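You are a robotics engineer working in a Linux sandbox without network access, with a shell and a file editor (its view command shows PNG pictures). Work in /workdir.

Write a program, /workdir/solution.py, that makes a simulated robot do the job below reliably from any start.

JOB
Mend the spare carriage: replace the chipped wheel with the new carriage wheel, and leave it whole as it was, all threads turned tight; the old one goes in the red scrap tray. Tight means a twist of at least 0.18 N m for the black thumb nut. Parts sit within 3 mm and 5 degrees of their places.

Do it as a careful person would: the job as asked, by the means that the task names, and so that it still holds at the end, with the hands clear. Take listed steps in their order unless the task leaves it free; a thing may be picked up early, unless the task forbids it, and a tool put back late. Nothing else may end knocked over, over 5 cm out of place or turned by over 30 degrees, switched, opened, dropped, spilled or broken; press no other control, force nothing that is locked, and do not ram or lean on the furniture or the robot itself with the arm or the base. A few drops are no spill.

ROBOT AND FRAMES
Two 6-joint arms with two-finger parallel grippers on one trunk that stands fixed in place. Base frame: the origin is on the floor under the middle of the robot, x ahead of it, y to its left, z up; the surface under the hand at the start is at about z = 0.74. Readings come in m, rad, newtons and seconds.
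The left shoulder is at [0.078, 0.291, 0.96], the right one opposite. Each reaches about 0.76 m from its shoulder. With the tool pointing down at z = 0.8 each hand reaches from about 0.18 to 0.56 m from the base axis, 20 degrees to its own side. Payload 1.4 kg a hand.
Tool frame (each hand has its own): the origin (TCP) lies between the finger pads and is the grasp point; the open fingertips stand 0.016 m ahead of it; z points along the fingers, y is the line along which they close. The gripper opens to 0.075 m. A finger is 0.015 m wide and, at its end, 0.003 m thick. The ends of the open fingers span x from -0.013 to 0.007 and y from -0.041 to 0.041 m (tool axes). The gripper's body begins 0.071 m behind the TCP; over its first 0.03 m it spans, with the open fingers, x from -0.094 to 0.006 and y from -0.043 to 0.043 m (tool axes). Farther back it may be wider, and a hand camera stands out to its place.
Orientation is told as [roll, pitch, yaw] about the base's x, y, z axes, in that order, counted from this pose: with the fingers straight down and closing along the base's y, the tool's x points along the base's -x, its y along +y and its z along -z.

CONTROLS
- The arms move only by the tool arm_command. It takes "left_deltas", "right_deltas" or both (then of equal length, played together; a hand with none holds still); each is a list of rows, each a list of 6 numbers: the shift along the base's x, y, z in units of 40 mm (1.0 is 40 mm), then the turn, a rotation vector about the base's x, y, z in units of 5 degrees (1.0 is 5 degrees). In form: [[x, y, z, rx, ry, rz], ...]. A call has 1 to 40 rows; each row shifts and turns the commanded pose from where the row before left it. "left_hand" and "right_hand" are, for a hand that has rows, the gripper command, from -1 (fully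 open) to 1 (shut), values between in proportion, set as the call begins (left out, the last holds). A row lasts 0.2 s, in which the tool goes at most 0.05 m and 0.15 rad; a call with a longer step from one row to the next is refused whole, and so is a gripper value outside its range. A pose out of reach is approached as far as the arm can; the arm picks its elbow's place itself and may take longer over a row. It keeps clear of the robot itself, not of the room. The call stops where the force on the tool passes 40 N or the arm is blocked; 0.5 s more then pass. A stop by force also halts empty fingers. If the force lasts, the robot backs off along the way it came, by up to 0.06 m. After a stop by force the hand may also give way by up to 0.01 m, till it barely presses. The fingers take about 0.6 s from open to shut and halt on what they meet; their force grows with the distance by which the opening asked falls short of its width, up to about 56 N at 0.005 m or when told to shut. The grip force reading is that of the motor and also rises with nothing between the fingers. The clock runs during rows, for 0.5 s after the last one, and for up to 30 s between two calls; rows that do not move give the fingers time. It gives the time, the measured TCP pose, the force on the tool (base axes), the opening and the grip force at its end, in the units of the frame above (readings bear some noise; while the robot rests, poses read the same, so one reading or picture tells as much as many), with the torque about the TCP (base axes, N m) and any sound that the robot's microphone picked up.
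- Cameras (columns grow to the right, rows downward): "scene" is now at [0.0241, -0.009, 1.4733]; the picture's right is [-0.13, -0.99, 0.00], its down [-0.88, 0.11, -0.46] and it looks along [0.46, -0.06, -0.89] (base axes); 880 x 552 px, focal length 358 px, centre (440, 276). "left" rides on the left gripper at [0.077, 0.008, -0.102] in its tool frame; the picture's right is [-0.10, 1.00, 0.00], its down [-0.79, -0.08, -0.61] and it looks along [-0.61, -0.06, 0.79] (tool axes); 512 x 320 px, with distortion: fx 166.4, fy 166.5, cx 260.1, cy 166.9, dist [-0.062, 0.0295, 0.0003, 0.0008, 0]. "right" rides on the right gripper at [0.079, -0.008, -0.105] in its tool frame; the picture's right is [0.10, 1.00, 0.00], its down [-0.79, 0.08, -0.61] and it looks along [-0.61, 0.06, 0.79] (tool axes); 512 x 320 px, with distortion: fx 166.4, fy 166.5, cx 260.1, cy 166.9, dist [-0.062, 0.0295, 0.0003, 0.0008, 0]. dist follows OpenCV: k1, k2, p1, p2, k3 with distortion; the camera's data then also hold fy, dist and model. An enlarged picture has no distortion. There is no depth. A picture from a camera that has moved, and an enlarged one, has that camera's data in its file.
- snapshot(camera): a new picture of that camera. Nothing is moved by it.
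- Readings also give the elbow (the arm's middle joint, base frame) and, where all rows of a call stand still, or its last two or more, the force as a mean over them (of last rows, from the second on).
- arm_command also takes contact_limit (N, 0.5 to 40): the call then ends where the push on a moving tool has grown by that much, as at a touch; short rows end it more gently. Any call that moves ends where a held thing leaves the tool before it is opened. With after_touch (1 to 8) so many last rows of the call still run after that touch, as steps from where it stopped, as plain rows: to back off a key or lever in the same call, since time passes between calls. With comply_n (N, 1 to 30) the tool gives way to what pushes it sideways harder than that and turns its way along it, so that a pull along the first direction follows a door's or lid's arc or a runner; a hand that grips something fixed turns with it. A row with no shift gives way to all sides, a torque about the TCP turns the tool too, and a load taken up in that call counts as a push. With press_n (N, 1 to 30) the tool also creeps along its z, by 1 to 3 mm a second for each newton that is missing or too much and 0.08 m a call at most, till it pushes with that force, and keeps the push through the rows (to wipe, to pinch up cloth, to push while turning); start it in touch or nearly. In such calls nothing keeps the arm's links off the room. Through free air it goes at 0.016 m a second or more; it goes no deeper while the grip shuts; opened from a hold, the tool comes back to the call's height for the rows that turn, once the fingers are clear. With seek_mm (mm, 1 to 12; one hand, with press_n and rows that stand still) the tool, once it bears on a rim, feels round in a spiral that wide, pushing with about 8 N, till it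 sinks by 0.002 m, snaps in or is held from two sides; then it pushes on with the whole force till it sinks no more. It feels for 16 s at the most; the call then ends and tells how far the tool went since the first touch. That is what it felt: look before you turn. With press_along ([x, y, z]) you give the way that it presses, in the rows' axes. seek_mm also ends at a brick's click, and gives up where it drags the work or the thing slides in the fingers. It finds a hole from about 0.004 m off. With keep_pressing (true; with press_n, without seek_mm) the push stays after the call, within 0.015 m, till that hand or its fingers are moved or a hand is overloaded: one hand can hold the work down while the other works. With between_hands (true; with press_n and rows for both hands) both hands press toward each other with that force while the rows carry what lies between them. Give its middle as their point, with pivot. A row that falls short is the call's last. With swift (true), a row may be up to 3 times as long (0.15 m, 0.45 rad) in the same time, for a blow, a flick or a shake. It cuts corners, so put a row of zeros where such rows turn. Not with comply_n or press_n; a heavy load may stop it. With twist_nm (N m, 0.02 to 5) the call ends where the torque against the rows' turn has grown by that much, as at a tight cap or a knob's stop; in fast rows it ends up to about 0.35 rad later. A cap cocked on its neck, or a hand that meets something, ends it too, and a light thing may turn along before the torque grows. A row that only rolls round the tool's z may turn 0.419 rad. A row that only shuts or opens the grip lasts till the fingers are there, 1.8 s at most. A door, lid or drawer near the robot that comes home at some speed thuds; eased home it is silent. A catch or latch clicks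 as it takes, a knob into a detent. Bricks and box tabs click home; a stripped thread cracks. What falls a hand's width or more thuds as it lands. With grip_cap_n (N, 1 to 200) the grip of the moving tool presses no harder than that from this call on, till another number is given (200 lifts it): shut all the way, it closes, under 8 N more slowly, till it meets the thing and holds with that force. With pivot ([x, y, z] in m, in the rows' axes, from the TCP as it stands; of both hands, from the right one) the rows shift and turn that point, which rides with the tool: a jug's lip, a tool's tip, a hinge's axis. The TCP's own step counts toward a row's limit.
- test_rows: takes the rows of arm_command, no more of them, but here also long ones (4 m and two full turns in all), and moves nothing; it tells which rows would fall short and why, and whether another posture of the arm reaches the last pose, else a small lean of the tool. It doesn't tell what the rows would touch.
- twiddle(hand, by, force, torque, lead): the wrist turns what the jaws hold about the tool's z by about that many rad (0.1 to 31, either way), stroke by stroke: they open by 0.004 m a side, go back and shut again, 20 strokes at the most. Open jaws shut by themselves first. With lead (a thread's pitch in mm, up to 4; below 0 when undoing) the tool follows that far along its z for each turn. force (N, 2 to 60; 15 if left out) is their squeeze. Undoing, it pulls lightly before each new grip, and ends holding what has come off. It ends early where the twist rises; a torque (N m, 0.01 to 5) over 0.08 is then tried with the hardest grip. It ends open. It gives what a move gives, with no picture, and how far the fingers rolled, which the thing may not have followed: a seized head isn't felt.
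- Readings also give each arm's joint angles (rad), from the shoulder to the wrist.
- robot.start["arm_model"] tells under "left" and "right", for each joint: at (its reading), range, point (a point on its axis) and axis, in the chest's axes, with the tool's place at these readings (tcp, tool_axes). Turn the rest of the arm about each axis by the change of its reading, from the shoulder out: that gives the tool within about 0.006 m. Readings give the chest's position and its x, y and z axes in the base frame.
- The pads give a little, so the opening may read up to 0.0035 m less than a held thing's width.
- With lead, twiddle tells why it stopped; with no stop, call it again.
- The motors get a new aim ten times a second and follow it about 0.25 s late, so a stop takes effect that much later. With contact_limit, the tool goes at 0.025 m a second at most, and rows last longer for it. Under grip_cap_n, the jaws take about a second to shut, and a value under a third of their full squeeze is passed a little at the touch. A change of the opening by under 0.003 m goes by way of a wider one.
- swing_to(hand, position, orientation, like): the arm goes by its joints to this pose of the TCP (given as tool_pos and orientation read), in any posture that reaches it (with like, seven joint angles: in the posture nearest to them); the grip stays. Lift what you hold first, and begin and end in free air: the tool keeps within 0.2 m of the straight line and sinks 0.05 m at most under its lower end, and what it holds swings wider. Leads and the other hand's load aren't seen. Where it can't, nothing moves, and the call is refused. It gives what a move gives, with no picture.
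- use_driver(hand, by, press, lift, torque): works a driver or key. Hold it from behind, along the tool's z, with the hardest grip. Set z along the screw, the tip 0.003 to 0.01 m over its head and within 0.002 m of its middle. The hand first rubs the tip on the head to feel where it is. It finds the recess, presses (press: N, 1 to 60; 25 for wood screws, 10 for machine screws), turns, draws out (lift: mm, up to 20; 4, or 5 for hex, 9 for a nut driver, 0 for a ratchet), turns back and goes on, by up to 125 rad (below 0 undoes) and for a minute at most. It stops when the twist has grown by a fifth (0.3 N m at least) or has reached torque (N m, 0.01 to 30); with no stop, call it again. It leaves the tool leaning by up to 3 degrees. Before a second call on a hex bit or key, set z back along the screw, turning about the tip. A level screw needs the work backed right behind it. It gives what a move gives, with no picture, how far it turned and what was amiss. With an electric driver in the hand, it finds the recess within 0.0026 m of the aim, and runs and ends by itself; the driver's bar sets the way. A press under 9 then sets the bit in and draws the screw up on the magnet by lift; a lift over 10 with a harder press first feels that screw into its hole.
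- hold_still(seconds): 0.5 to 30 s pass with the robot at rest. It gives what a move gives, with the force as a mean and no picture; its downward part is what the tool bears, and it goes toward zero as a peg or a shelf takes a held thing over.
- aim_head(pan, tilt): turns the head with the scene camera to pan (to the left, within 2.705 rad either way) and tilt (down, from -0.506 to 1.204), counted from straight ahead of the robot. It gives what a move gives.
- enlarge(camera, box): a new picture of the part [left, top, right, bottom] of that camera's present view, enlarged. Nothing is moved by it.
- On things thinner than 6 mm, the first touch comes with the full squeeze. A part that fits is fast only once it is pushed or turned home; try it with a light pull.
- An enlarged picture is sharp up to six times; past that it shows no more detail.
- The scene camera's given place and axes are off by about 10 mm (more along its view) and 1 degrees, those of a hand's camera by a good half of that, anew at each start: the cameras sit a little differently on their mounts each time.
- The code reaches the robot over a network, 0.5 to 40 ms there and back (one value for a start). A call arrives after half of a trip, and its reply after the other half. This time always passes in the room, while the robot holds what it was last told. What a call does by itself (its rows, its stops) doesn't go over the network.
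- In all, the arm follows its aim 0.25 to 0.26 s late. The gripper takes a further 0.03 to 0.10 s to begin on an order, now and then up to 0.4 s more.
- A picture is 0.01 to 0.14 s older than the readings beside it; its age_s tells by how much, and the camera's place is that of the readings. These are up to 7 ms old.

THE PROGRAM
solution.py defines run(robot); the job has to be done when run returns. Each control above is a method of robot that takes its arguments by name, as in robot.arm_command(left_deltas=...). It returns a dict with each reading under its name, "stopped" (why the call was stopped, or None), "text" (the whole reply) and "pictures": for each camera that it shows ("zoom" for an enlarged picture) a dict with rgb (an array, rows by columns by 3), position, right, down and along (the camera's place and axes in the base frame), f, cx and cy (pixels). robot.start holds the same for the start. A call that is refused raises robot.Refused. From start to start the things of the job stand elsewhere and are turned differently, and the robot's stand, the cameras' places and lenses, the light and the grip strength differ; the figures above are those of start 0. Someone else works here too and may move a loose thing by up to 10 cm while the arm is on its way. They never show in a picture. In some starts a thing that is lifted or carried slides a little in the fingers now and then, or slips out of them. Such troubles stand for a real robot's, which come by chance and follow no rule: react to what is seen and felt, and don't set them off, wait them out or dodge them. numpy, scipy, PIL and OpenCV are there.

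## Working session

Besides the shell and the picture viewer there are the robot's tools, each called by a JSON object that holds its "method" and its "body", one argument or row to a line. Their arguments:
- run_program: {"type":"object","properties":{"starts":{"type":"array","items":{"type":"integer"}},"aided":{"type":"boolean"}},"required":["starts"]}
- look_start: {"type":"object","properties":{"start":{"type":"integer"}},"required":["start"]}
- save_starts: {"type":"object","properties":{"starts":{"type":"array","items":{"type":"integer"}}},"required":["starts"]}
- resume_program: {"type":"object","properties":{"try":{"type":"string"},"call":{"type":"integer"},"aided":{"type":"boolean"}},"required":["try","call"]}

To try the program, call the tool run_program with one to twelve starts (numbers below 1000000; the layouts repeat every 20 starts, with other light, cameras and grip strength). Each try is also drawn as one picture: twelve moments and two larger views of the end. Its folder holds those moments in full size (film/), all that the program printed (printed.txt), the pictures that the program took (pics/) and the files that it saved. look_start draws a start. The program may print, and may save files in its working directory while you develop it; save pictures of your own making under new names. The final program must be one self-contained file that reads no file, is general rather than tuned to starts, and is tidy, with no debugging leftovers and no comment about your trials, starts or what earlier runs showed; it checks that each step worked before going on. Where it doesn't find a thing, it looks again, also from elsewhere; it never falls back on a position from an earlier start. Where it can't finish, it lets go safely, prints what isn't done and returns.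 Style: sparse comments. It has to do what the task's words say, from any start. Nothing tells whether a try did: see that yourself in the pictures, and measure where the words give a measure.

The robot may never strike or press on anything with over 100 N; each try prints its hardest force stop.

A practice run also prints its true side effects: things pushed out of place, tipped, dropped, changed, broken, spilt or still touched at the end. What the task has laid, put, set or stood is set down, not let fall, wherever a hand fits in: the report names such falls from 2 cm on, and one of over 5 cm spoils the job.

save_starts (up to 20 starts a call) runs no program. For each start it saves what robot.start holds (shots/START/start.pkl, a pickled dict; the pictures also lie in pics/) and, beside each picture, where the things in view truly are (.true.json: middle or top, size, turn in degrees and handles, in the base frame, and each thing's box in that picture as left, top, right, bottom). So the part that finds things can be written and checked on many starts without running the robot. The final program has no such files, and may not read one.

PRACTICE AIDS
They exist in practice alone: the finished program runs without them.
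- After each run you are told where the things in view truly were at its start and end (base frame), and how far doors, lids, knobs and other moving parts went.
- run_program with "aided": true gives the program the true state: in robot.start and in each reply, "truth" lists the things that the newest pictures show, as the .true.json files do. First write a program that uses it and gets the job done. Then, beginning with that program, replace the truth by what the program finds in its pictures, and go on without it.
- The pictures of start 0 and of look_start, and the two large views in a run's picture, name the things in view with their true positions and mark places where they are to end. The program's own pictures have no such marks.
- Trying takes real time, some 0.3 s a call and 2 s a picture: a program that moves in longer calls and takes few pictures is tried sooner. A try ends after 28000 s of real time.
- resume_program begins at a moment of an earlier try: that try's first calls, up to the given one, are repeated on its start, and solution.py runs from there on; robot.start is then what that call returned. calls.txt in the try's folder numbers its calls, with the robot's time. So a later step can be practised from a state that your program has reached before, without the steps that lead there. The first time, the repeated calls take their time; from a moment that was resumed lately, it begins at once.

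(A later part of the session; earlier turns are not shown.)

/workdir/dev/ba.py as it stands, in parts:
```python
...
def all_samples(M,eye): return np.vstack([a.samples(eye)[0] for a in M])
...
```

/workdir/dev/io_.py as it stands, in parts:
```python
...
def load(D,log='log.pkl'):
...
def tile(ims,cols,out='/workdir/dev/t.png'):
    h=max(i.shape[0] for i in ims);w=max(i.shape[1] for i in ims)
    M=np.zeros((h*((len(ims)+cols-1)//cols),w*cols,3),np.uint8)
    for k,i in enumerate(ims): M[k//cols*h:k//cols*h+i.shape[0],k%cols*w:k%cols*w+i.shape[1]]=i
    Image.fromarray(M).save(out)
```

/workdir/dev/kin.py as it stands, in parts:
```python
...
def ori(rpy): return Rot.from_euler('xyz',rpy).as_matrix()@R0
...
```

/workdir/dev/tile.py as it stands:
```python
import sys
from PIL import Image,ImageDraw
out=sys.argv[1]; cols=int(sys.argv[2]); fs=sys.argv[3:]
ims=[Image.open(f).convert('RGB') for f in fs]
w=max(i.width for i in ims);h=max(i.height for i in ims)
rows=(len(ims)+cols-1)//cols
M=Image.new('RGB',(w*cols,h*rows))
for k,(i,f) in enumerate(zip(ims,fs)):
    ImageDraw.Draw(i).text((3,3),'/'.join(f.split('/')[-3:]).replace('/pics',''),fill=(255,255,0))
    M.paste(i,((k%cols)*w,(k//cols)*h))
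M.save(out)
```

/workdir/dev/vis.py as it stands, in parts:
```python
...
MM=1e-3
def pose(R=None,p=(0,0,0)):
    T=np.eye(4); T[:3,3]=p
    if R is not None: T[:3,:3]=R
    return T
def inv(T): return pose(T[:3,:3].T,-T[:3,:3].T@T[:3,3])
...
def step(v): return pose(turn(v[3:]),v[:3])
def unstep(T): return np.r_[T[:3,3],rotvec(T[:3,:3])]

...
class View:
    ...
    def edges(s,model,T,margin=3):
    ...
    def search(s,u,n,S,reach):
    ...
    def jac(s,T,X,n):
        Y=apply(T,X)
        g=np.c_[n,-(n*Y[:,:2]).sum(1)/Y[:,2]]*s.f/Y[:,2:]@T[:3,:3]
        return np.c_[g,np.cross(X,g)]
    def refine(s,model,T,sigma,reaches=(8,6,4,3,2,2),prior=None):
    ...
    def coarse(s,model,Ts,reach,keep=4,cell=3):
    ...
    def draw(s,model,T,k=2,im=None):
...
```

{"method": "run_program", "body": {
  "starts": [0,1,2,4,5,7,8,11],
  "aided": true
}}

```text
start 0: the program ran to its end; ended at 82 s after 52 calls; force stops 0; side effects: none; picture: runs/007_start0/film.png
truly, at the start (base frame, m): carriage wheel middle [0.267, 0.101, 0.747], turned 104.0 degrees; carriage wheel middle [0.426, -0.01, 0.779], turned -45.0 degrees; carriage wheel middle [0.477, 0.041, 0.779], turned -45.0 degrees; carriage wheel middle [0.395, 0.123, 0.779], turned -45.0 degrees; carriage cover plate middle [0.41, 0.057, 0.802], turned -45.0 degrees; black thumb nut middle [0.375, 0.092, 0.81], turned -45.0 degrees; black thumb nut middle [0.445, 0.021, 0.81], turned -45.0 degrees; chipped wheel middle [0.344, 0.072, 0.779], turned -45.0 degrees; red scrap tray top [0.578, -0.086, 0.744], turned -35.0 degrees; letter y cutout middle [0.207, 0.394, 0.748], turned -51.0 degrees; red scrap tray middle [0.578, -0.086, 0.755], turned -35.0 degrees; letter o cutout middle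 [0.262, 0.448, 0.748], turned -50.0 degrees; letter a cutout middle [0.157, 0.444, 0.748], turned -35.0 degrees; letter m cutout middle [0.316, 0.503, 0.748], turned -41.0 degrees; leaflet middle [0.629, 0.36, 0.873], turned -33.0 degrees; letter c cutout middle [0.211, 0.499, 0.748], turned -57.0 degrees
truly, at the end (base frame, m): carriage wheel middle [0.267, 0.101, 0.747], turned 104.0 degrees; carriage wheel middle [0.426, -0.01, 0.779], turned -45.0 degrees; carriage wheel middle [0.477, 0.041, 0.779], turned -45.0 degrees; carriage wheel middle [0.395, 0.123, 0.779], turned -45.0 degrees; carriage cover plate middle [0.41, 0.057, 0.802], turned -45.0 degrees; brass collar middle [0.375, 0.092, 0.797], turned -45.0 degrees; black thumb nut middle [0.375, 0.092, 0.81], turned -45.0 degrees; black thumb nut middle [0.445, 0.021, 0.81], turned -45.0 degrees; chipped wheel middle [0.344, 0.072, 0.779], turned -45.0 degrees; red scrap tray top [0.578, -0.086, 0.744], turned -35.0 degrees; letter o cutout middle [0.262, 0.448, 0.748], turned -50.0 degrees; letter y cutout middle [0.207, 0.394, 0.748], turned -51.0 degrees; letter c cutout middle [0.211, 0.499, 0.748], turned -57.0 degrees; letter a cutout middle [0.157, 0.444, 0.748], turned -35.0 degrees; letter m cutout middle [0.316, 0.503, 0.748], turned -41.0 degrees; letter g cutout middle [0.266, 0.553, 0.748], turned -54.0 degrees

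start 1: the program ran to its end; ended at 82 s after 52 calls; force stops 0; side effects: none; picture: runs/007_start1/film.png
truly, at the start (base frame, m): carriage wheel middle [0.494, 0.24, 0.747], turned -86.0 degrees; carriage wheel middle [0.496, -0.01, 0.779], turned -45.0 degrees; carriage wheel middle [0.547, 0.041, 0.779], turned -45.0 degrees; carriage wheel middle [0.465, 0.123, 0.779], turned -45.0 degrees; carriage cover plate middle [0.481, 0.057, 0.802], turned -45.0 degrees; black thumb nut middle [0.445, 0.092, 0.81], turned -45.0 degrees; black thumb nut middle [0.516, 0.021, 0.81], turned -45.0 degrees; chipped wheel middle [0.414, 0.072, 0.779], turned -45.0 degrees; red scrap tray top [0.656, -0.028, 0.744], turned -25.0 degrees; letter y cutout middle [0.278, 0.394, 0.748], turned -51.0 degrees; letter a cutout middle [0.228, 0.444, 0.748], turned -35.0 degrees; letter o cutout middle [0.332, 0.448, 0.748], turned -50.0 degrees; letter c cutout middle [0.282, 0.499, 0.748], turned -57.0 degrees; letter m cutout middle [0.387, 0.503, 0.748], turned -41.0 degrees
truly, at the end (base frame, m): carriage wheel middle [0.494, 0.24, 0.747], turned -86.0 degrees; carriage wheel middle [0.496, -0.01, 0.779], turned -45.0 degrees; carriage wheel middle [0.547, 0.041, 0.779], turned -45.0 degrees; carriage wheel middle [0.465, 0.123, 0.779], turned -45.0 degrees; carriage cover plate middle [0.481, 0.057, 0.802], turned -45.0 degrees; brass collar middle [0.445, 0.092, 0.797], turned -45.0 degrees; black thumb nut middle [0.445, 0.092, 0.81], turned -45.0 degrees; black thumb nut middle [0.516, 0.021, 0.81], turned -45.0 degrees; chipped wheel middle [0.414, 0.072, 0.779], turned -45.0 degrees; red scrap tray top [0.656, -0.028, 0.744], turned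 -25.0 degrees; letter a cutout middle [0.228, 0.444, 0.748], turned -35.0 degrees; letter y cutout middle [0.278, 0.394, 0.748], turned -51.0 degrees; letter o cutout middle [0.332, 0.448, 0.748], turned -50.0 degrees; letter c cutout middle [0.282, 0.499, 0.748], turned -57.0 degrees; short frame strip middle [0.239, 0.546, 0.746], turned 45.0 degrees; letter g cutout middle [0.337, 0.553, 0.748], turned -54.0 degrees

start 2: the program ran to its end; ended at 82 s after 52 calls; force stops 0; side effects: none; picture: runs/007_start2/film.png
truly, at the start (base frame, m): carriage wheel middle [0.36, 0.083, 0.747], turned -167.0 degrees; carriage wheel middle [0.496, 0.061, 0.779], turned -45.0 degrees; carriage wheel middle [0.547, 0.112, 0.779], turned -45.0 degrees; carriage wheel middle [0.465, 0.194, 0.779], turned -45.0 degrees; carriage cover plate middle [0.481, 0.127, 0.802], turned -45.0 degrees; black thumb nut middle [0.445, 0.163, 0.81], turned -45.0 degrees; black thumb nut middle [0.516, 0.092, 0.81], turned -45.0 degrees; chipped wheel middle [0.414, 0.143, 0.779], turned -45.0 degrees; red scrap tray top [0.566, 0.308, 0.744], turned -31.0 degrees; letter y cutout middle [0.278, 0.465, 0.748], turned -51.0 degrees; red scrap tray middle [0.566, 0.308, 0.755], turned -31.0 degrees; letter o cutout middle [0.332, 0.519, 0.748], turned -50.0 degrees; letter a cutout middle [0.228, 0.515, 0.748], turned -35.0 degrees; letter c cutout middle [0.282, 0.569, 0.748], turned -57.0 degrees; letter m cutout middle [0.387, 0.574, 0.748], turned -41.0 degrees; short frame strip middle [0.239, 0.617, 0.746], turned 45.0 degrees
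truly, at the end (base frame, m): carriage wheel middle [0.36, 0.083, 0.747], turned -167.0 degrees; carriage wheel middle [0.496, 0.061, 0.779], turned -45.0 degrees; carriage wheel middle [0.547, 0.112, 0.779], turned -45.0 degrees; carriage wheel middle [0.465, 0.194, 0.779], turned -45.0 degrees; carriage cover plate middle [0.481, 0.127, 0.802], turned -45.0 degrees; brass collar middle [0.445, 0.163, 0.797], turned -45.0 degrees; black thumb nut middle [0.445, 0.163, 0.81], turned -45.0 degrees; black thumb nut middle [0.516, 0.092, 0.81], turned -45.0 degrees; chipped wheel middle [0.414, 0.143, 0.779], turned -45.0 degrees; red scrap tray top [0.566, 0.308, 0.744], turned -31.0 degrees; letter y cutout middle [0.278, 0.465, 0.748], turned -51.0 degrees; letter a cutout middle [0.228, 0.515, 0.748], turned -35.0 degrees; letter o cutout middle [0.332, 0.519, 0.748], turned -50.0 degrees; letter c cutout middle [0.282, 0.569, 0.748], turned -57.0 degrees; short frame strip middle [0.239, 0.617, 0.746], turned 45.0 degrees; letter m cutout middle [0.387, 0.574, 0.748], turned -41.0 degrees

start 4: the program ran to its end; ended at 82 s after 52 calls; force stops 0; side effects: none; picture: runs/007_start4/film.png
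truly, at the start (base frame, m): carriage wheel middle [0.298, 0.206, 0.747], turned -44.0 degrees; carriage wheel middle [0.426, -0.01, 0.779], turned -45.0 degrees; carriage wheel middle [0.477, 0.041, 0.779], turned -45.0 degrees; carriage wheel middle [0.395, 0.123, 0.779], turned -45.0 degrees; carriage cover plate middle [0.41, 0.057, 0.802], turned -45.0 degrees; black thumb nut middle [0.375, 0.092, 0.81], turned -45.0 degrees; black thumb nut middle [0.445, 0.021, 0.81], turned -45.0 degrees; chipped wheel middle [0.344, 0.072, 0.779], turned -45.0 degrees; red scrap tray top [0.564, -0.027, 0.744], turned -40.0 degrees; letter y cutout middle [0.207, 0.394, 0.748], turned -51.0 degrees; letter o cutout middle [0.262, 0.448, 0.748], turned -50.0 degrees; leaflet middle [0.591, 0.393, 0.873], turned -61.0 degrees; letter m cutout middle [0.316, 0.503, 0.748], turned -41.0 degrees; letter a cutout middle [0.157, 0.444, 0.748], turned -35.0 degrees; red scrap tray middle [0.564, -0.027, 0.755], turned -40.0 degrees; letter c cutout middle [0.211, 0.499, 0.748], turned -57.0 degrees
truly, at the end (base frame, m): carriage wheel middle [0.298, 0.206, 0.747], turned -44.0 degrees; carriage wheel middle [0.426, -0.01, 0.779], turned -45.0 degrees; carriage wheel middle [0.477, 0.041, 0.779], turned -45.0 degrees; carriage wheel middle [0.395, 0.123, 0.779], turned -45.0 degrees; carriage cover plate middle [0.41, 0.057, 0.802], turned -45.0 degrees; brass collar middle [0.375, 0.092, 0.797], turned -45.0 degrees; black thumb nut middle [0.375, 0.092, 0.81], turned -45.0 degrees; black thumb nut middle [0.445, 0.021, 0.81], turned -45.0 degrees; chipped wheel middle [0.344, 0.072, 0.779], turned -45.0 degrees; red scrap tray top [0.564, -0.027, 0.744], turned -40.0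 degrees; letter o cutout middle [0.262, 0.448, 0.748], turned -50.0 degrees; letter y cutout middle [0.207, 0.394, 0.748], turned -51.0 degrees; letter c cutout middle [0.211, 0.499, 0.748], turned -57.0 degrees; letter a cutout middle [0.157, 0.444, 0.748], turned -35.0 degrees; letter m cutout middle [0.316, 0.503, 0.748], turned -41.0 degrees; letter g cutout middle [0.266, 0.553, 0.748], turned -54.0 degrees

start 5: the program ran to its end; ended at 83 s after 52 calls; force stops 0; side effects: none; picture: runs/007_start5/film.png
truly, at the start (base frame, m): carriage wheel middle [0.514, 0.128, 0.747], turned -93.0 degrees; carriage wheel middle [0.461, -0.045, 0.779], turned -45.0 degrees; carriage wheel middle [0.512, 0.006, 0.779], turned -45.0 degrees; carriage wheel middle [0.43, 0.088, 0.779], turned -45.0 degrees; carriage cover plate middle [0.445, 0.021, 0.802], turned -45.0 degrees; black thumb nut middle [0.41, 0.057, 0.81], turned -45.0 degrees; black thumb nut middle [0.481, -0.014, 0.81], turned -45.0 degrees; chipped wheel middle [0.379, 0.037, 0.779], turned -45.0 degrees; red scrap tray top [0.665, -0.065, 0.744], turned -31.0 degrees; letter y cutout middle [0.242, 0.359, 0.748], turned -51.0 degrees; letter o cutout middle [0.297, 0.413, 0.748], turned -50.0 degrees; leaflet middle [0.581, 0.318, 0.873], turned -36.0 degrees; letter a cutout middle [0.192, 0.409, 0.748], turned -35.0 degrees; letter c cutout middle [0.247, 0.463, 0.748], turned -57.0 degrees; letter m cutout middle [0.351, 0.467, 0.748], turned -41.0 degrees; red scrap tray middle [0.665, -0.065, 0.755], turned -31.0 degrees
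truly, at the end (base frame, m): carriage wheel middle [0.514, 0.128, 0.747], turned -93.0 degrees; carriage wheel middle [0.461, -0.045, 0.779], turned -45.0 degrees; carriage wheel middle [0.512, 0.006, 0.779], turned -45.0 degrees; carriage wheel middle [0.43, 0.088, 0.779], turned -45.0 degrees; carriage cover plate middle [0.445, 0.021, 0.802], turned -45.0 degrees; brass collar middle [0.41, 0.057, 0.797], turned -45.0 degrees; black thumb nut middle [0.41, 0.057, 0.81], turned -45.0 degrees; black thumb nut middle [0.481, -0.014, 0.81], turned -45.0 degrees; chipped wheel middle [0.379, 0.037, 0.779], turned -45.0 degrees; red scrap tray top [0.665, -0.065, 0.744], turned -31.0 degrees; letter c cutout middle [0.247, 0.463, 0.748], turned -57.0 degrees; letter o cutout middle [0.297, 0.413, 0.748], turned -50.0 degrees; letter y cutout middle [0.242, 0.359, 0.748], turned -51.0 degrees; letter a cutout middle [0.192, 0.409, 0.748], turned -35.0 degrees; short frame strip middle [0.204, 0.511, 0.746], turned 45.0 degrees; letter g cutout middle [0.301, 0.518, 0.748], turned -54.0 degrees

start 7: the program ran to its end; ended at 82 s after 52 calls; force stops 0; side effects: none; picture: runs/007_start7/film.png
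truly, at the start (base frame, m): carriage wheel middle [0.487, 0.193, 0.747], turned 114.0 degrees; carriage wheel middle [0.426, -0.01, 0.779], turned -45.0 degrees; carriage wheel middle [0.477, 0.041, 0.779], turned -45.0 degrees; carriage wheel middle [0.395, 0.123, 0.779], turned -45.0 degrees; carriage cover plate middle [0.41, 0.057, 0.802], turned -45.0 degrees; black thumb nut middle [0.375, 0.092, 0.81], turned -45.0 degrees; black thumb nut middle [0.445, 0.021, 0.81], turned -45.0 degrees; chipped wheel middle [0.344, 0.072, 0.779], turned -45.0 degrees; red scrap tray top [0.61, -0.019, 0.744], turned -40.0 degrees; letter y cutout middle [0.207, 0.394, 0.748], turned -51.0 degrees; letter o cutout middle [0.262, 0.448, 0.748], turned -50.0 degrees; red scrap tray middle [0.61, -0.019, 0.755], turned -40.0 degrees; letter a cutout middle [0.157, 0.444, 0.748], turned -35.0 degrees; letter m cutout middle [0.316, 0.503, 0.748], turned -41.0 degrees; letter c cutout middle [0.211, 0.499, 0.748], turned -57.0 degrees
truly, at the end (base frame, m): carriage wheel middle [0.487, 0.193, 0.747], turned 114.0 degrees; carriage wheel middle [0.426, -0.01, 0.779], turned -45.0 degrees; carriage wheel middle [0.477, 0.041, 0.779], turned -45.0 degrees; carriage wheel middle [0.395, 0.123, 0.779], turned -45.0 degrees; carriage cover plate middle [0.41, 0.057, 0.802], turned -45.0 degrees; brass collar middle [0.375, 0.092, 0.797], turned -45.0 degrees; black thumb nut middle [0.375, 0.092, 0.81], turned -45.0 degrees; black thumb nut middle [0.445, 0.021, 0.81], turned -45.0 degrees; chipped wheel middle [0.344, 0.072, 0.779], turned -45.0 degrees; red scrap tray top [0.61, -0.019, 0.744], turned -40.0 degrees; letter o cutout middle [0.262, 0.448, 0.748], turned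 -50.0 degrees; letter y cutout middle [0.207, 0.394, 0.748], turned -51.0 degrees; letter c cutout middle [0.211, 0.499, 0.748], turned -57.0 degrees; letter a cutout middle [0.157, 0.444, 0.748], turned -35.0 degrees; letter m cutout middle [0.316, 0.503, 0.748], turned -41.0 degrees; letter g cutout middle [0.266, 0.553, 0.748], turned -54.0 degrees

start 8: the program ran to its end; ended at 82 s after 52 calls; force stops 0; side effects: none; picture: runs/007_start8/film.png
truly, at the start (base frame, m): carriage wheel middle [0.512, 0.232, 0.747], turned 69.0 degrees; carriage wheel middle [0.461, 0.026, 0.779], turned -45.0 degrees; carriage wheel middle [0.512, 0.076, 0.779], turned -45.0 degrees; carriage wheel middle [0.43, 0.158, 0.779], turned -45.0 degrees; carriage cover plate middle [0.445, 0.092, 0.802], turned -45.0 degrees; black thumb nut middle [0.41, 0.127, 0.81], turned -45.0 degrees; black thumb nut middle [0.481, 0.057, 0.81], turned -45.0 degrees; chipped wheel middle [0.379, 0.108, 0.779], turned -45.0 degrees; red scrap tray top [0.655, 0.023, 0.744], turned -52.0 degrees; letter y cutout middle [0.242, 0.429, 0.748], turned -51.0 degrees; letter o cutout middle [0.297, 0.484, 0.748], turned -50.0 degrees; letter a cutout middle [0.192, 0.479, 0.748], turned -35.0 degrees; letter m cutout middle [0.351, 0.538, 0.748], turned -41.0 degrees; letter c cutout middle [0.247, 0.534, 0.748], turned -57.0 degrees; letter g cutout middle [0.301, 0.588, 0.748], turned -54.0 degrees
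truly, at the end (base frame, m): carriage wheel middle [0.512, 0.232, 0.747], turned 69.0 degrees; carriage wheel middle [0.461, 0.026, 0.779], turned -45.0 degrees; carriage wheel middle [0.512, 0.076, 0.779], turned -45.0 degrees; carriage wheel middle [0.43, 0.158, 0.779], turned -45.0 degrees; carriage cover plate middle [0.445, 0.092, 0.802], turned -45.0 degrees; brass collar middle [0.41, 0.127, 0.797], turned -45.0 degrees; black thumb nut middle [0.41, 0.127, 0.81], turned -45.0 degrees; black thumb nut middle [0.481, 0.057, 0.81], turned -45.0 degrees; chipped wheel middle [0.379, 0.108, 0.779], turned -45.0 degrees; red scrap tray top [0.655, 0.023, 0.744], turned -52.0 degrees; letter y cutout middle [0.242, 0.429, 0.748], turned -51.0 degrees; letter o cutout middle [0.297, 0.484, 0.748], turned -50.0 degrees; letter a cutout middle [0.192, 0.479, 0.748], turned -35.0 degrees; letter c cutout middle [0.247, 0.534, 0.748], turned -57.0 degrees; letter m cutout middle [0.351, 0.538, 0.748], turned -41.0 degrees; short frame strip middle [0.204, 0.581, 0.746], turned 45.0 degrees

start 11: the program ran to its end; ended at 82 s after 52 calls; force stops 0; side effects: none; picture: runs/007_start11/film.png
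truly, at the start (base frame, m): carriage wheel middle [0.501, 0.233, 0.747], turned -14.0 degrees; carriage wheel middle [0.461, -0.045, 0.779], turned -45.0 degrees; carriage wheel middle [0.512, 0.006, 0.779], turned -45.0 degrees; carriage wheel middle [0.43, 0.088, 0.779], turned -45.0 degrees; carriage cover plate middle [0.445, 0.021, 0.802], turned -45.0 degrees; black thumb nut middle [0.41, 0.057, 0.81], turned -45.0 degrees; black thumb nut middle [0.481, -0.014, 0.81], turned -45.0 degrees; chipped wheel middle [0.379, 0.037, 0.779], turned -45.0 degrees; red scrap tray top [0.588, -0.114, 0.744], turned -39.0 degrees; letter y cutout middle [0.243, 0.359, 0.748], turned -51.0 degrees; letter o cutout middle [0.297, 0.413, 0.748], turned -50.0 degrees; letter a cutout middle [0.192, 0.409, 0.748], turned -35.0 degrees; letter c cutout middle [0.247, 0.463, 0.748], turned -57.0 degrees; letter m cutout middle [0.351, 0.467, 0.748], turned -41.0 degrees; red scrap tray middle [0.588, -0.114, 0.755], turned -39.0 degrees; letter g cutout middle [0.301, 0.518, 0.748], turned -54.0 degrees
truly, at the end (base frame, m): carriage wheel middle [0.501, 0.233, 0.747], turned -14.0 degrees; carriage wheel middle [0.461, -0.045, 0.779], turned -45.0 degrees; carriage wheel middle [0.512, 0.006, 0.779], turned -45.0 degrees; carriage wheel middle [0.43, 0.088, 0.779], turned -45.0 degrees; carriage cover plate middle [0.445, 0.021, 0.802], turned -45.0 degrees; brass collar middle [0.41, 0.057, 0.797], turned -45.0 degrees; black thumb nut middle [0.41, 0.057, 0.81], turned -45.0 degrees; black thumb nut middle [0.481, -0.014, 0.81], turned -45.0 degrees; chipped wheel middle [0.379, 0.037, 0.779], turned -45.0 degrees; red scrap tray top [0.588, -0.114, 0.744],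 turned -39.0 degrees; letter c cutout middle [0.247, 0.463, 0.748], turned -57.0 degrees; letter o cutout middle [0.297, 0.413, 0.748], turned -50.0 degrees; letter a cutout middle [0.192, 0.409, 0.748], turned -35.0 degrees; letter y cutout middle [0.243, 0.359, 0.748], turned -51.0 degrees; short frame strip middle [0.204, 0.511, 0.746], turned 45.0 degrees; letter g cutout middle [0.301, 0.518, 0.748], turned -54.0 degrees
```

```bash
cd /workdir; ls -ld --time-style=full-iso runs/007*/log.pkl | cut -c30-; cat > dev/a6.py <<'E'
import glob,re,numpy as np
R={}
for f in glob.glob('runs/007*/out.txt'):
    for l in open(f):
        if 'True' in l: print(f,l);break
        a=[np.array(x.split(),float) for x in re.findall(r'\[(.*?)\]',l)]
        R.setdefault(l.split()[1],[]).append(np.r_[a[0],a[1]])
for k,v in R.items(): print(k,len(v),np.mean(v,0).round(1),np.std(v,0).round(1))
E
python3 dev/a6.py; python3 dev/tile.py dev/t.png 4 $(ls runs/007_start0/pics/*zoom.png | sed -n '11,14p;22,24p') $(ls runs/007_start7/pics/*zoom.png | sed -n '2p;11,14p')
```

```text
67 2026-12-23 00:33:02.750546840 +0000 runs/007_start0/log.pkl
86 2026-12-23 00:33:02.214148092 +0000 runs/007_start1/log.pkl
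76 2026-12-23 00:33:01.884757797 +0000 runs/007_start11/log.pkl
14 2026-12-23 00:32:28.889912158 +0000 runs/007_start2/log.pkl
60 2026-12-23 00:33:02.932969579 +0000 runs/007_start4/log.pkl
32 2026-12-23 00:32:36.817717976 +0000 runs/007_start5/log.pkl
12 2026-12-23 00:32:28.108940375 +0000 runs/007_start7/log.pkl
68 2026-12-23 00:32:34.074458989 +0000 runs/007_start8/log.pkl
none 32 [ -1.8 -10.    8.2  -1.8  -1.6   1.8  -0.9  -0.7   1.5] [ 3.7  8.3 10.2  8.8  7.2  6.7  1.9  1.9  2. ]
a8 32 [ 0.3  2.6  2.2  0.4 -0.2  0.1 -1.   0.  -1.7] [1.9 2.2 3.6 2.8 2.1 2.5 0.7 0.8 0.8]
a6big 24 [ 1.6  1.   4.4 -1.9  1.5  1.  -1.1 -0.1 -1.6] [2.3 2.1 3.2 3.  2.8 2.9 0.7 0.9 0.6]
slow 24 [-0.1  1.2  2.8 -1.6 -0.5 -0.7 -0.5 -0.1 -1.2] [1.5 4.3 6.6 4.  2.6 3.  1.  0.9 1. ]
a8big 24 [ 0.2  1.   3.7 -1.2 -0.1 -0.3 -0.9 -0.  -1.2] [1.9 2.8 4.2 2.8 2.4 3.  0.7 0.9 0.7]
```

View /workdir/dev/t.png

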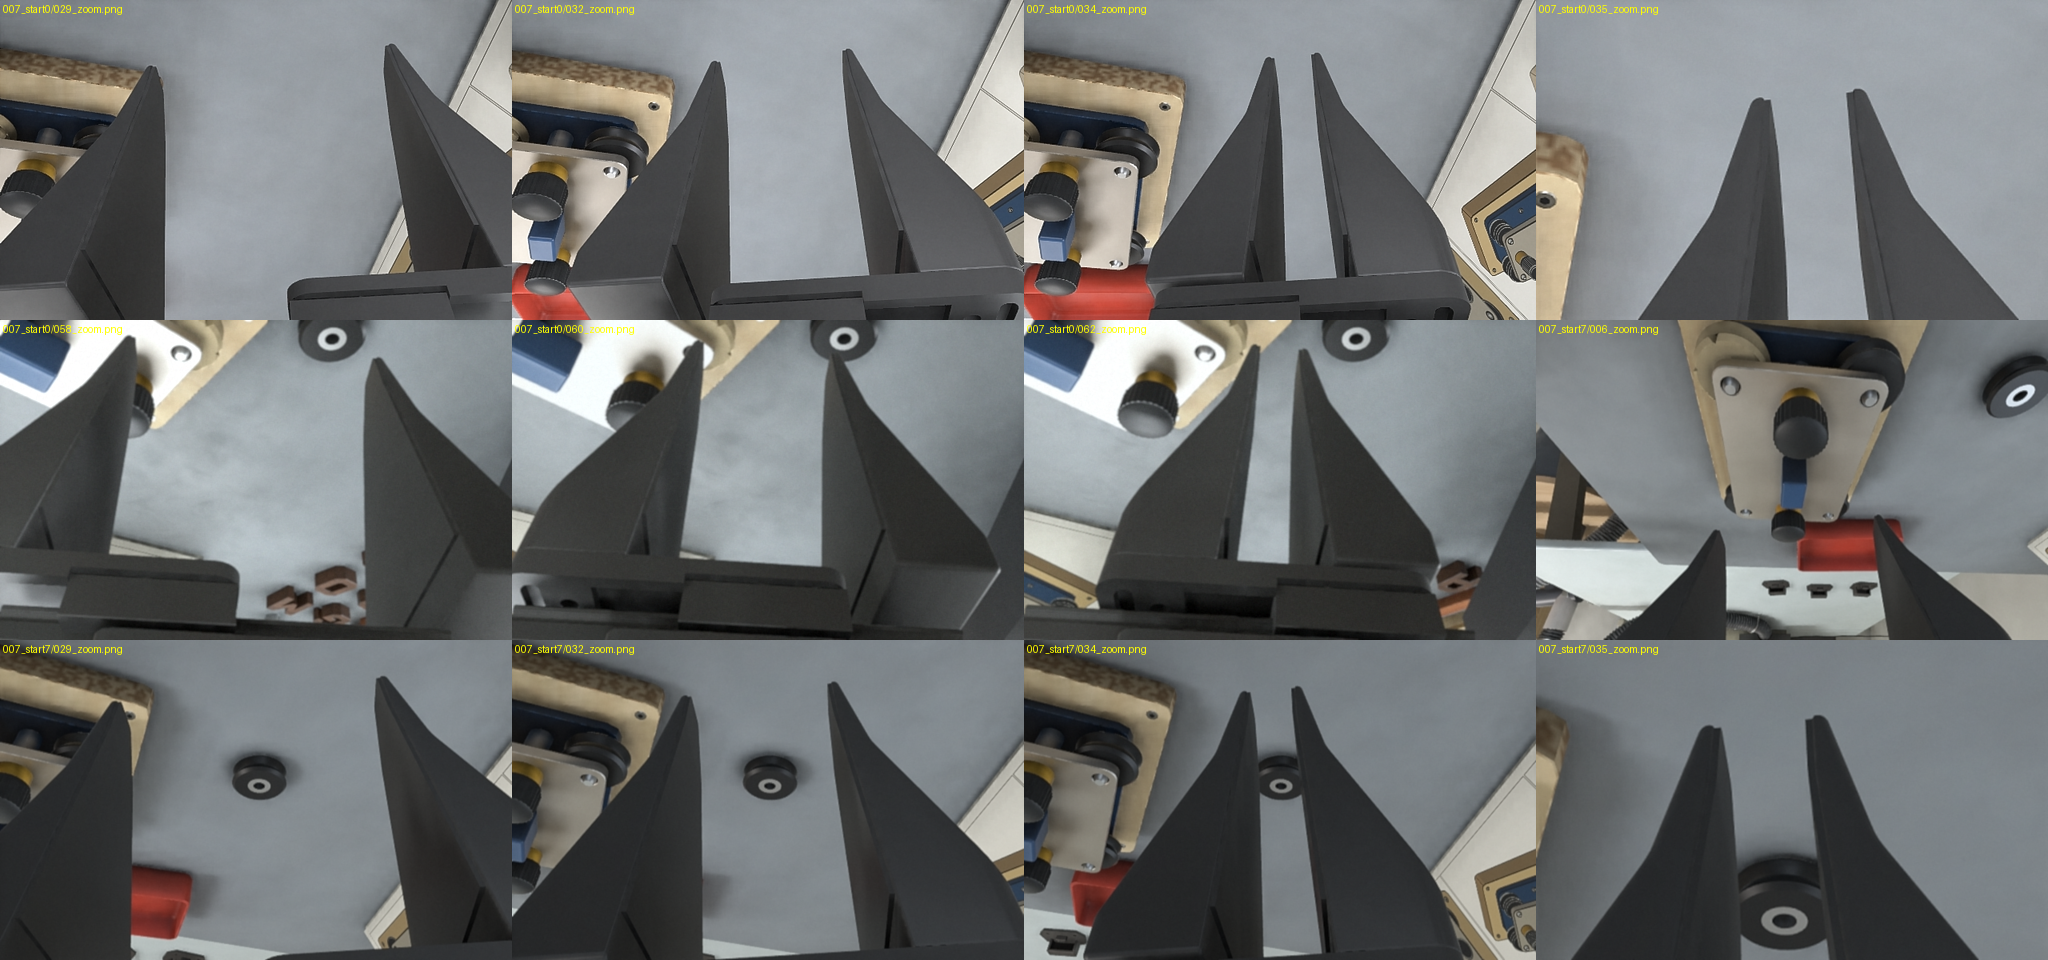

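```bash
cd /workdir; cat >> dev/vis.py <<'E'
class Line:
    hides=False;tag=''
    def __init__(s,a,b,sign=1,gap=None):
        a,b=np.array(a)*MM,np.array(b)*MM
        s.gap=n=gap or int(np.clip(np.linalg.norm(b-a)/0.0006,3,24))
        s.X=a+(b-a)*((np.arange(n)+1)/(n+1))[:,None];s.D=np.tile((b-a)/np.linalg.norm(b-a),(n,1));s.sign=sign
    def samples(s,eye): return s.X,s.D
E
cat > dev/a7.py <<'E'
from ba import *
from kin import ori
E=[e for e in load('runs/007_start0')][10:13]
pts={'tipo':[((151,66),(392,44)),((715-512,61),(849-512,49)),((1269-1024,58),(1318-1024,53))],
'kink':[((118,118),(431,93)),((685-512,114),(883-512,100)),((1248-1024,113),(1343-1024,107))],
'knee':[(None,None),((571-512,287),(975-512,200)),((1157-1024,250),(1418-1024,196))],
'far':[((163,92),(384,73)),((723-512,88),(843-512,78)),((1277-1024,88),(1312-1024,84))]}
for k,P in pts.items():
    A=[];b=[]
    for e,pp in zip(E,P):
        v=View(e['pic']);l=e['last'];Tc=inv(pose(ori(l['left_orientation']),l['left_tool_pos']))@v.T;w=l['left_gripper_width']
        for s,u in zip((-1,1),pp):
            if u is None: continue
            d=Tc[:3,:3]@np.r_[(u-v.c)/v.f,1];o=Tc[:3,3].copy();d[1]*=s;o[1]=o[1]*s-w/2;d/=np.linalg.norm(d)
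            Q=np.eye(3)-np.outer(d,d);A.append(Q);b.append(Q@o)
    print(k,np.linalg.lstsq(np.vstack(A),np.concatenate(b))[0]*1000)
e=E[0];v=View(e['pic']);l=e['last'];Tc=inv(pose(ori(l['left_orientation']),l['left_tool_pos']))@v.T
for s,u in ((-1,(157,68)),(-1,(163,92)),(-1,(165,150)),(-1,(165,300)),(-1,(88,250)),(1,(386,46)),(1,(384,73)),(1,(393,140)),(1,(414,265)),(1,(475,225))):
    d=Tc[:3,:3]@np.r_[(u-v.c)/v.f,1];o=Tc[:3,3];print(s,u,(o+d*(s*.0375-o[1])/d[1])*1000)
print([e['last']['left_gripper_width'] for e in E])
tile([cv2.resize(E[0]['pic']['rgb'][30:190,a:a+120],None,fx=5,fy=5,interpolation=cv2.INTER_CUBIC) for a in (70,350)],2)
E
python3 dev/a7.py
```

```text
tipo [-15.6344   4.1744  39.2858]
kink [-17.3577  10.6218  12.057 ]
knee [ 10.2816  15.1406 -54.2836]
far [-26.9154   2.0079  37.2804]
-1 (157, 68) [-17.9678 -37.5     41.0817]
-1 (163, 92) [-28.6467 -37.5     40.3535]
-1 (165, 150) [-43.5557 -37.5     24.1361]
-1 (165, 300) [-73.2037 -37.5    -18.1749]
-1 (88, 250) [ -9.9237 -37.5    -40.8436]
1 (386, 46) [ 4.4646 37.5     8.9741]
1 (384, 73) [-4.5656 37.5     8.7209]
1 (393, 140) [-16.5629  37.5     -6.5949]
1 (414, 265) [-32.7949  37.5    -34.9723]
1 (475, 225) [ 10.5085  37.5    -54.8616]
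[0.075, 0.04, 0.012]
```

View /workdir/dev/t.png

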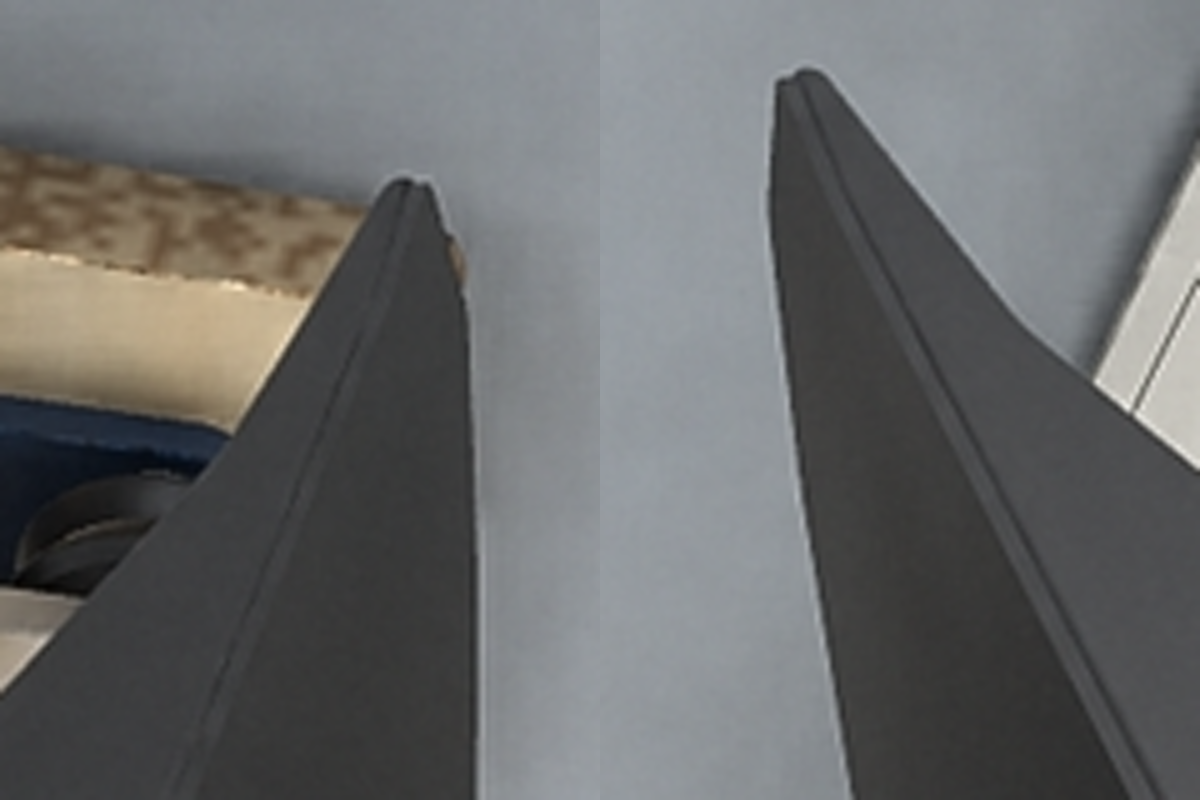

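```bash
cd /workdir; cat > dev/a8.py <<'E'
from ba import *
from kin import ori
from scipy.spatial import cKDTree
F0=dict(ax=3,az=16,ty=2.5,kx=4,ky=7.5,kz=-7,nx=7,ny=22,nz=-47,bx=-6,bz=16,cx=-17,cz=2,dx=-40,dz=-31,iy=0,dy=0)
def fingers(g,w,gaps=None):
    A=[]
    for s in (-1,1):
        P=[(g['nx'],g['ny'],g['nz']),(g['kx'],g['ky'],g['kz']),(g['ax'],g['ty'],g['az']),(g['ax'],g['iy'],g['az']),(g['bx'],g['iy'],g['bz']),(g['cx'],g['iy']+g['dy']*.3,g['cz']),(g['dx'],g['iy']+g['dy'],g['dz'])]
        P=[(x,s*(y+w*500),z) for x,y,z in P][::s]
        for a,b in zip(P,P[1:]): A.append(Line(a,b,1,gaps[len(A)] if gaps else None))
    return A
def sysm(v,M,T,reach):
    X,u,n,S,I=v.edges(M,T);off,mag=v.search(u,n,S,reach)
    return X,v.jac(T,X,n),off,np.clip((mag-1.5)/6,0,1)*np.clip(1-(off/reach/1.2)**2,0,1)**2
if __name__=='__main__':
  G=[]
  sig=np.array([.004]*3+[.01]*3)
  for D in sorted(glob.glob('runs/007_*')):
    E=load(D)
    for h,es in (('left',E[10:14]),('right',E[21:24])):
        V=[(View(e['pic']),e['last'][h+'_gripper_width']) for e in es];l=es[0]['last']
        T0=inv(V[0][0].T)@pose(ori(l[h+'_orientation']),l[h+'_tool_pos'])
        v,w=V[1];M=fingers(F0,w)
        Ts=[pose(None,np.array([x,y,z])*MM)@T0 for x in (-6,0,6) for y in (-6,0,6) for z in (-6,0,6)]
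        T=max((v.refine(M,T,sig/5,prior=T0) for sc,T in v.coarse(M,Ts,21)),key=lambda r:r[1])[0]
        G.append(dict(V=V,T=T,T0=T0,D=D,h=h))
  g=dict(F0);free=[k for k in g if k not in('nz','dz')]
  for reach in (12,10,8,8,6,6,4,4,3,3,2,2,2,2,2):
    n=len(free);H=np.zeros((n+6*len(G),)*2);b=np.zeros(len(H));H[:n,:n]=np.eye(n)/9;rs=[]
    for k,c in enumerate(G):
        ix=np.r_[np.arange(n),n+6*k+np.arange(6)]
        T=c['T'];e=unstep(T@inv(c['T0']))
        Jp=np.array([(unstep(T@step(d*1e-6)@inv(c['T0']))-e)/1e-6 for d in np.eye(6)]).T/sig[:,None]*3
        H[np.ix_(ix[n:],ix[n:])]+=Jp.T@Jp;b[ix[n:]]-=Jp.T@(e/sig*3)
        for v,w in c['V']:
            M=fingers(g,w);gaps=[a.gap for a in M]
            X,J,off,wt=sysm(v,M,T,reach);Jg=[]
            for f in free:
                Y=all_samples(fingers({**g,f:g[f]+1e-3},w,gaps),None);i=cKDTree(Y).query(X)[1]
                Jg.append(((Y[i]-X)*J[:,:3]).sum(1)/1e-3)
            JJ=np.c_[np.array(Jg).T,J];H[np.ix_(ix,ix)]+=(JJ.T*wt)@JJ;b[ix]+=JJ.T@(wt*off);rs.append(np.sqrt((wt*off**2).sum()/wt.sum()))
    d=np.linalg.solve(H,b)
    for f,x in zip(free,d):g[f]+=x
    for k,c in enumerate(G):c['T']=c['T']@step(d[n+6*k:n+6*k+6])
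  print(np.round(rs,2),{k:round(float(x),2) for k,x in g.items()})
  for c in G:
    e=unstep(c['T0']@inv(c['T']));print(c['D'],c['h'],(e[:3]*1000).round(1),np.degrees(e[3:]).round(2),np.linalg.norm(e[:3]*1000).round(1),np.linalg.norm(np.degrees(e[3:])).round(2))
  pickle.dump({(c['D'],c['h']):c['T'] for c in G},open('dev/he.pkl','wb'))
  tile([c['V'][k][0].draw(fingers(g,c['V'][k][1]),c['T'],1.5) for c,k in ((G[0],0),(G[0],3),(G[1],1),(G[5],2))],2)
E
python3 dev/a8.py
```

```text
[0.28 0.23 0.26 0.5  0.27 0.27 0.31 0.25 0.25 0.28 0.53 0.26 0.23 0.3  0.36 0.3  0.5  0.58 0.23 0.25 0.3  0.38 0.38 0.44 0.5  0.31 0.36 0.3  0.31 0.27 0.28 0.49 0.25 0.27 0.37 0.24 0.25 0.29 0.52
 0.3  0.25 0.36 0.29 0.26 0.35 0.45 0.35 0.23 0.34 0.25 0.28 0.25 0.48 0.32 0.3  0.33] {'ax': 4.99, 'az': 14.63, 'ty': 2.87, 'kx': 4.96, 'ky': 7.72, 'kz': -12.38, 'nx': 5.38, 'ny': 21.91, 'nz': -47.0, 'bx': -7.13, 'bz': 13.79, 'cx': -25.64, 'cz': -6.35, 'dx': -46.35, 'dz': -31.0, 'iy': -0.09, 'dy': 1.95}
runs/007_start0 left [ -3.7  -2.7 -16.8] [-0.39 -0.65  0.36] 17.4 0.84
runs/007_start0 right [ 0.9  5.7 -8.1] [ 0.11 -0.29 -0.14] 9.9 0.34
runs/007_start1 left [-0.7  0.1 -6.5] [-0.06 -0.04  0.56] 6.5 0.56
runs/007_start1 right [ 5.9  1.  -5.1] [-0.25 -0.61  0.2 ] 7.9 0.69
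runs/007_start11 left [ 7.1  2.9 10.4] [ 0.2  -0.25  0.28] 12.9 0.43
runs/007_start11 right [-0.6  6.4  5. ] [ 0.23 -0.32  0.1 ] 8.2 0.4
runs/007_start2 left [ 2.9 -2.3 -1.5] [ 0.12 -0.57 -0.18] 4.0 0.61
runs/007_start2 right [-0.3 -5.6 -8.2] [-0.03 -0.55 -0.12] 9.9 0.56
runs/007_start4 left [-0.6 -1.2  5.8] [ 0.12 -0.63 -0.24] 6.0 0.68
runs/007_start4 right [-3.7 -3.7 -7. ] [-0.02 -0.07 -0.08] 8.8 0.11
runs/007_start5 left [-1.3  1.7 -2.6] [-0.22  0.14  0.58] 3.3 0.64
runs/007_start5 right [-3.2 -3.4  7. ] [-0.2  -0.27 -0.55] 8.4 0.65
runs/007_start7 left [ 2.1 -3.7  1.3] [-0.36  0.27  0.63] 4.5 0.78
runs/007_start7 right [ 2.9  5.9 10. ] [-0.15 -0.04  0.57] 12.0 0.59
runs/007_start8 left [ 0.9  3.1 -4.6] [0.2  0.49 0.38] 5.6 0.65
runs/007_start8 right [3.5 7.1 6. ] [ 0.08 -0.3  -0.07] 9.9 0.32
```

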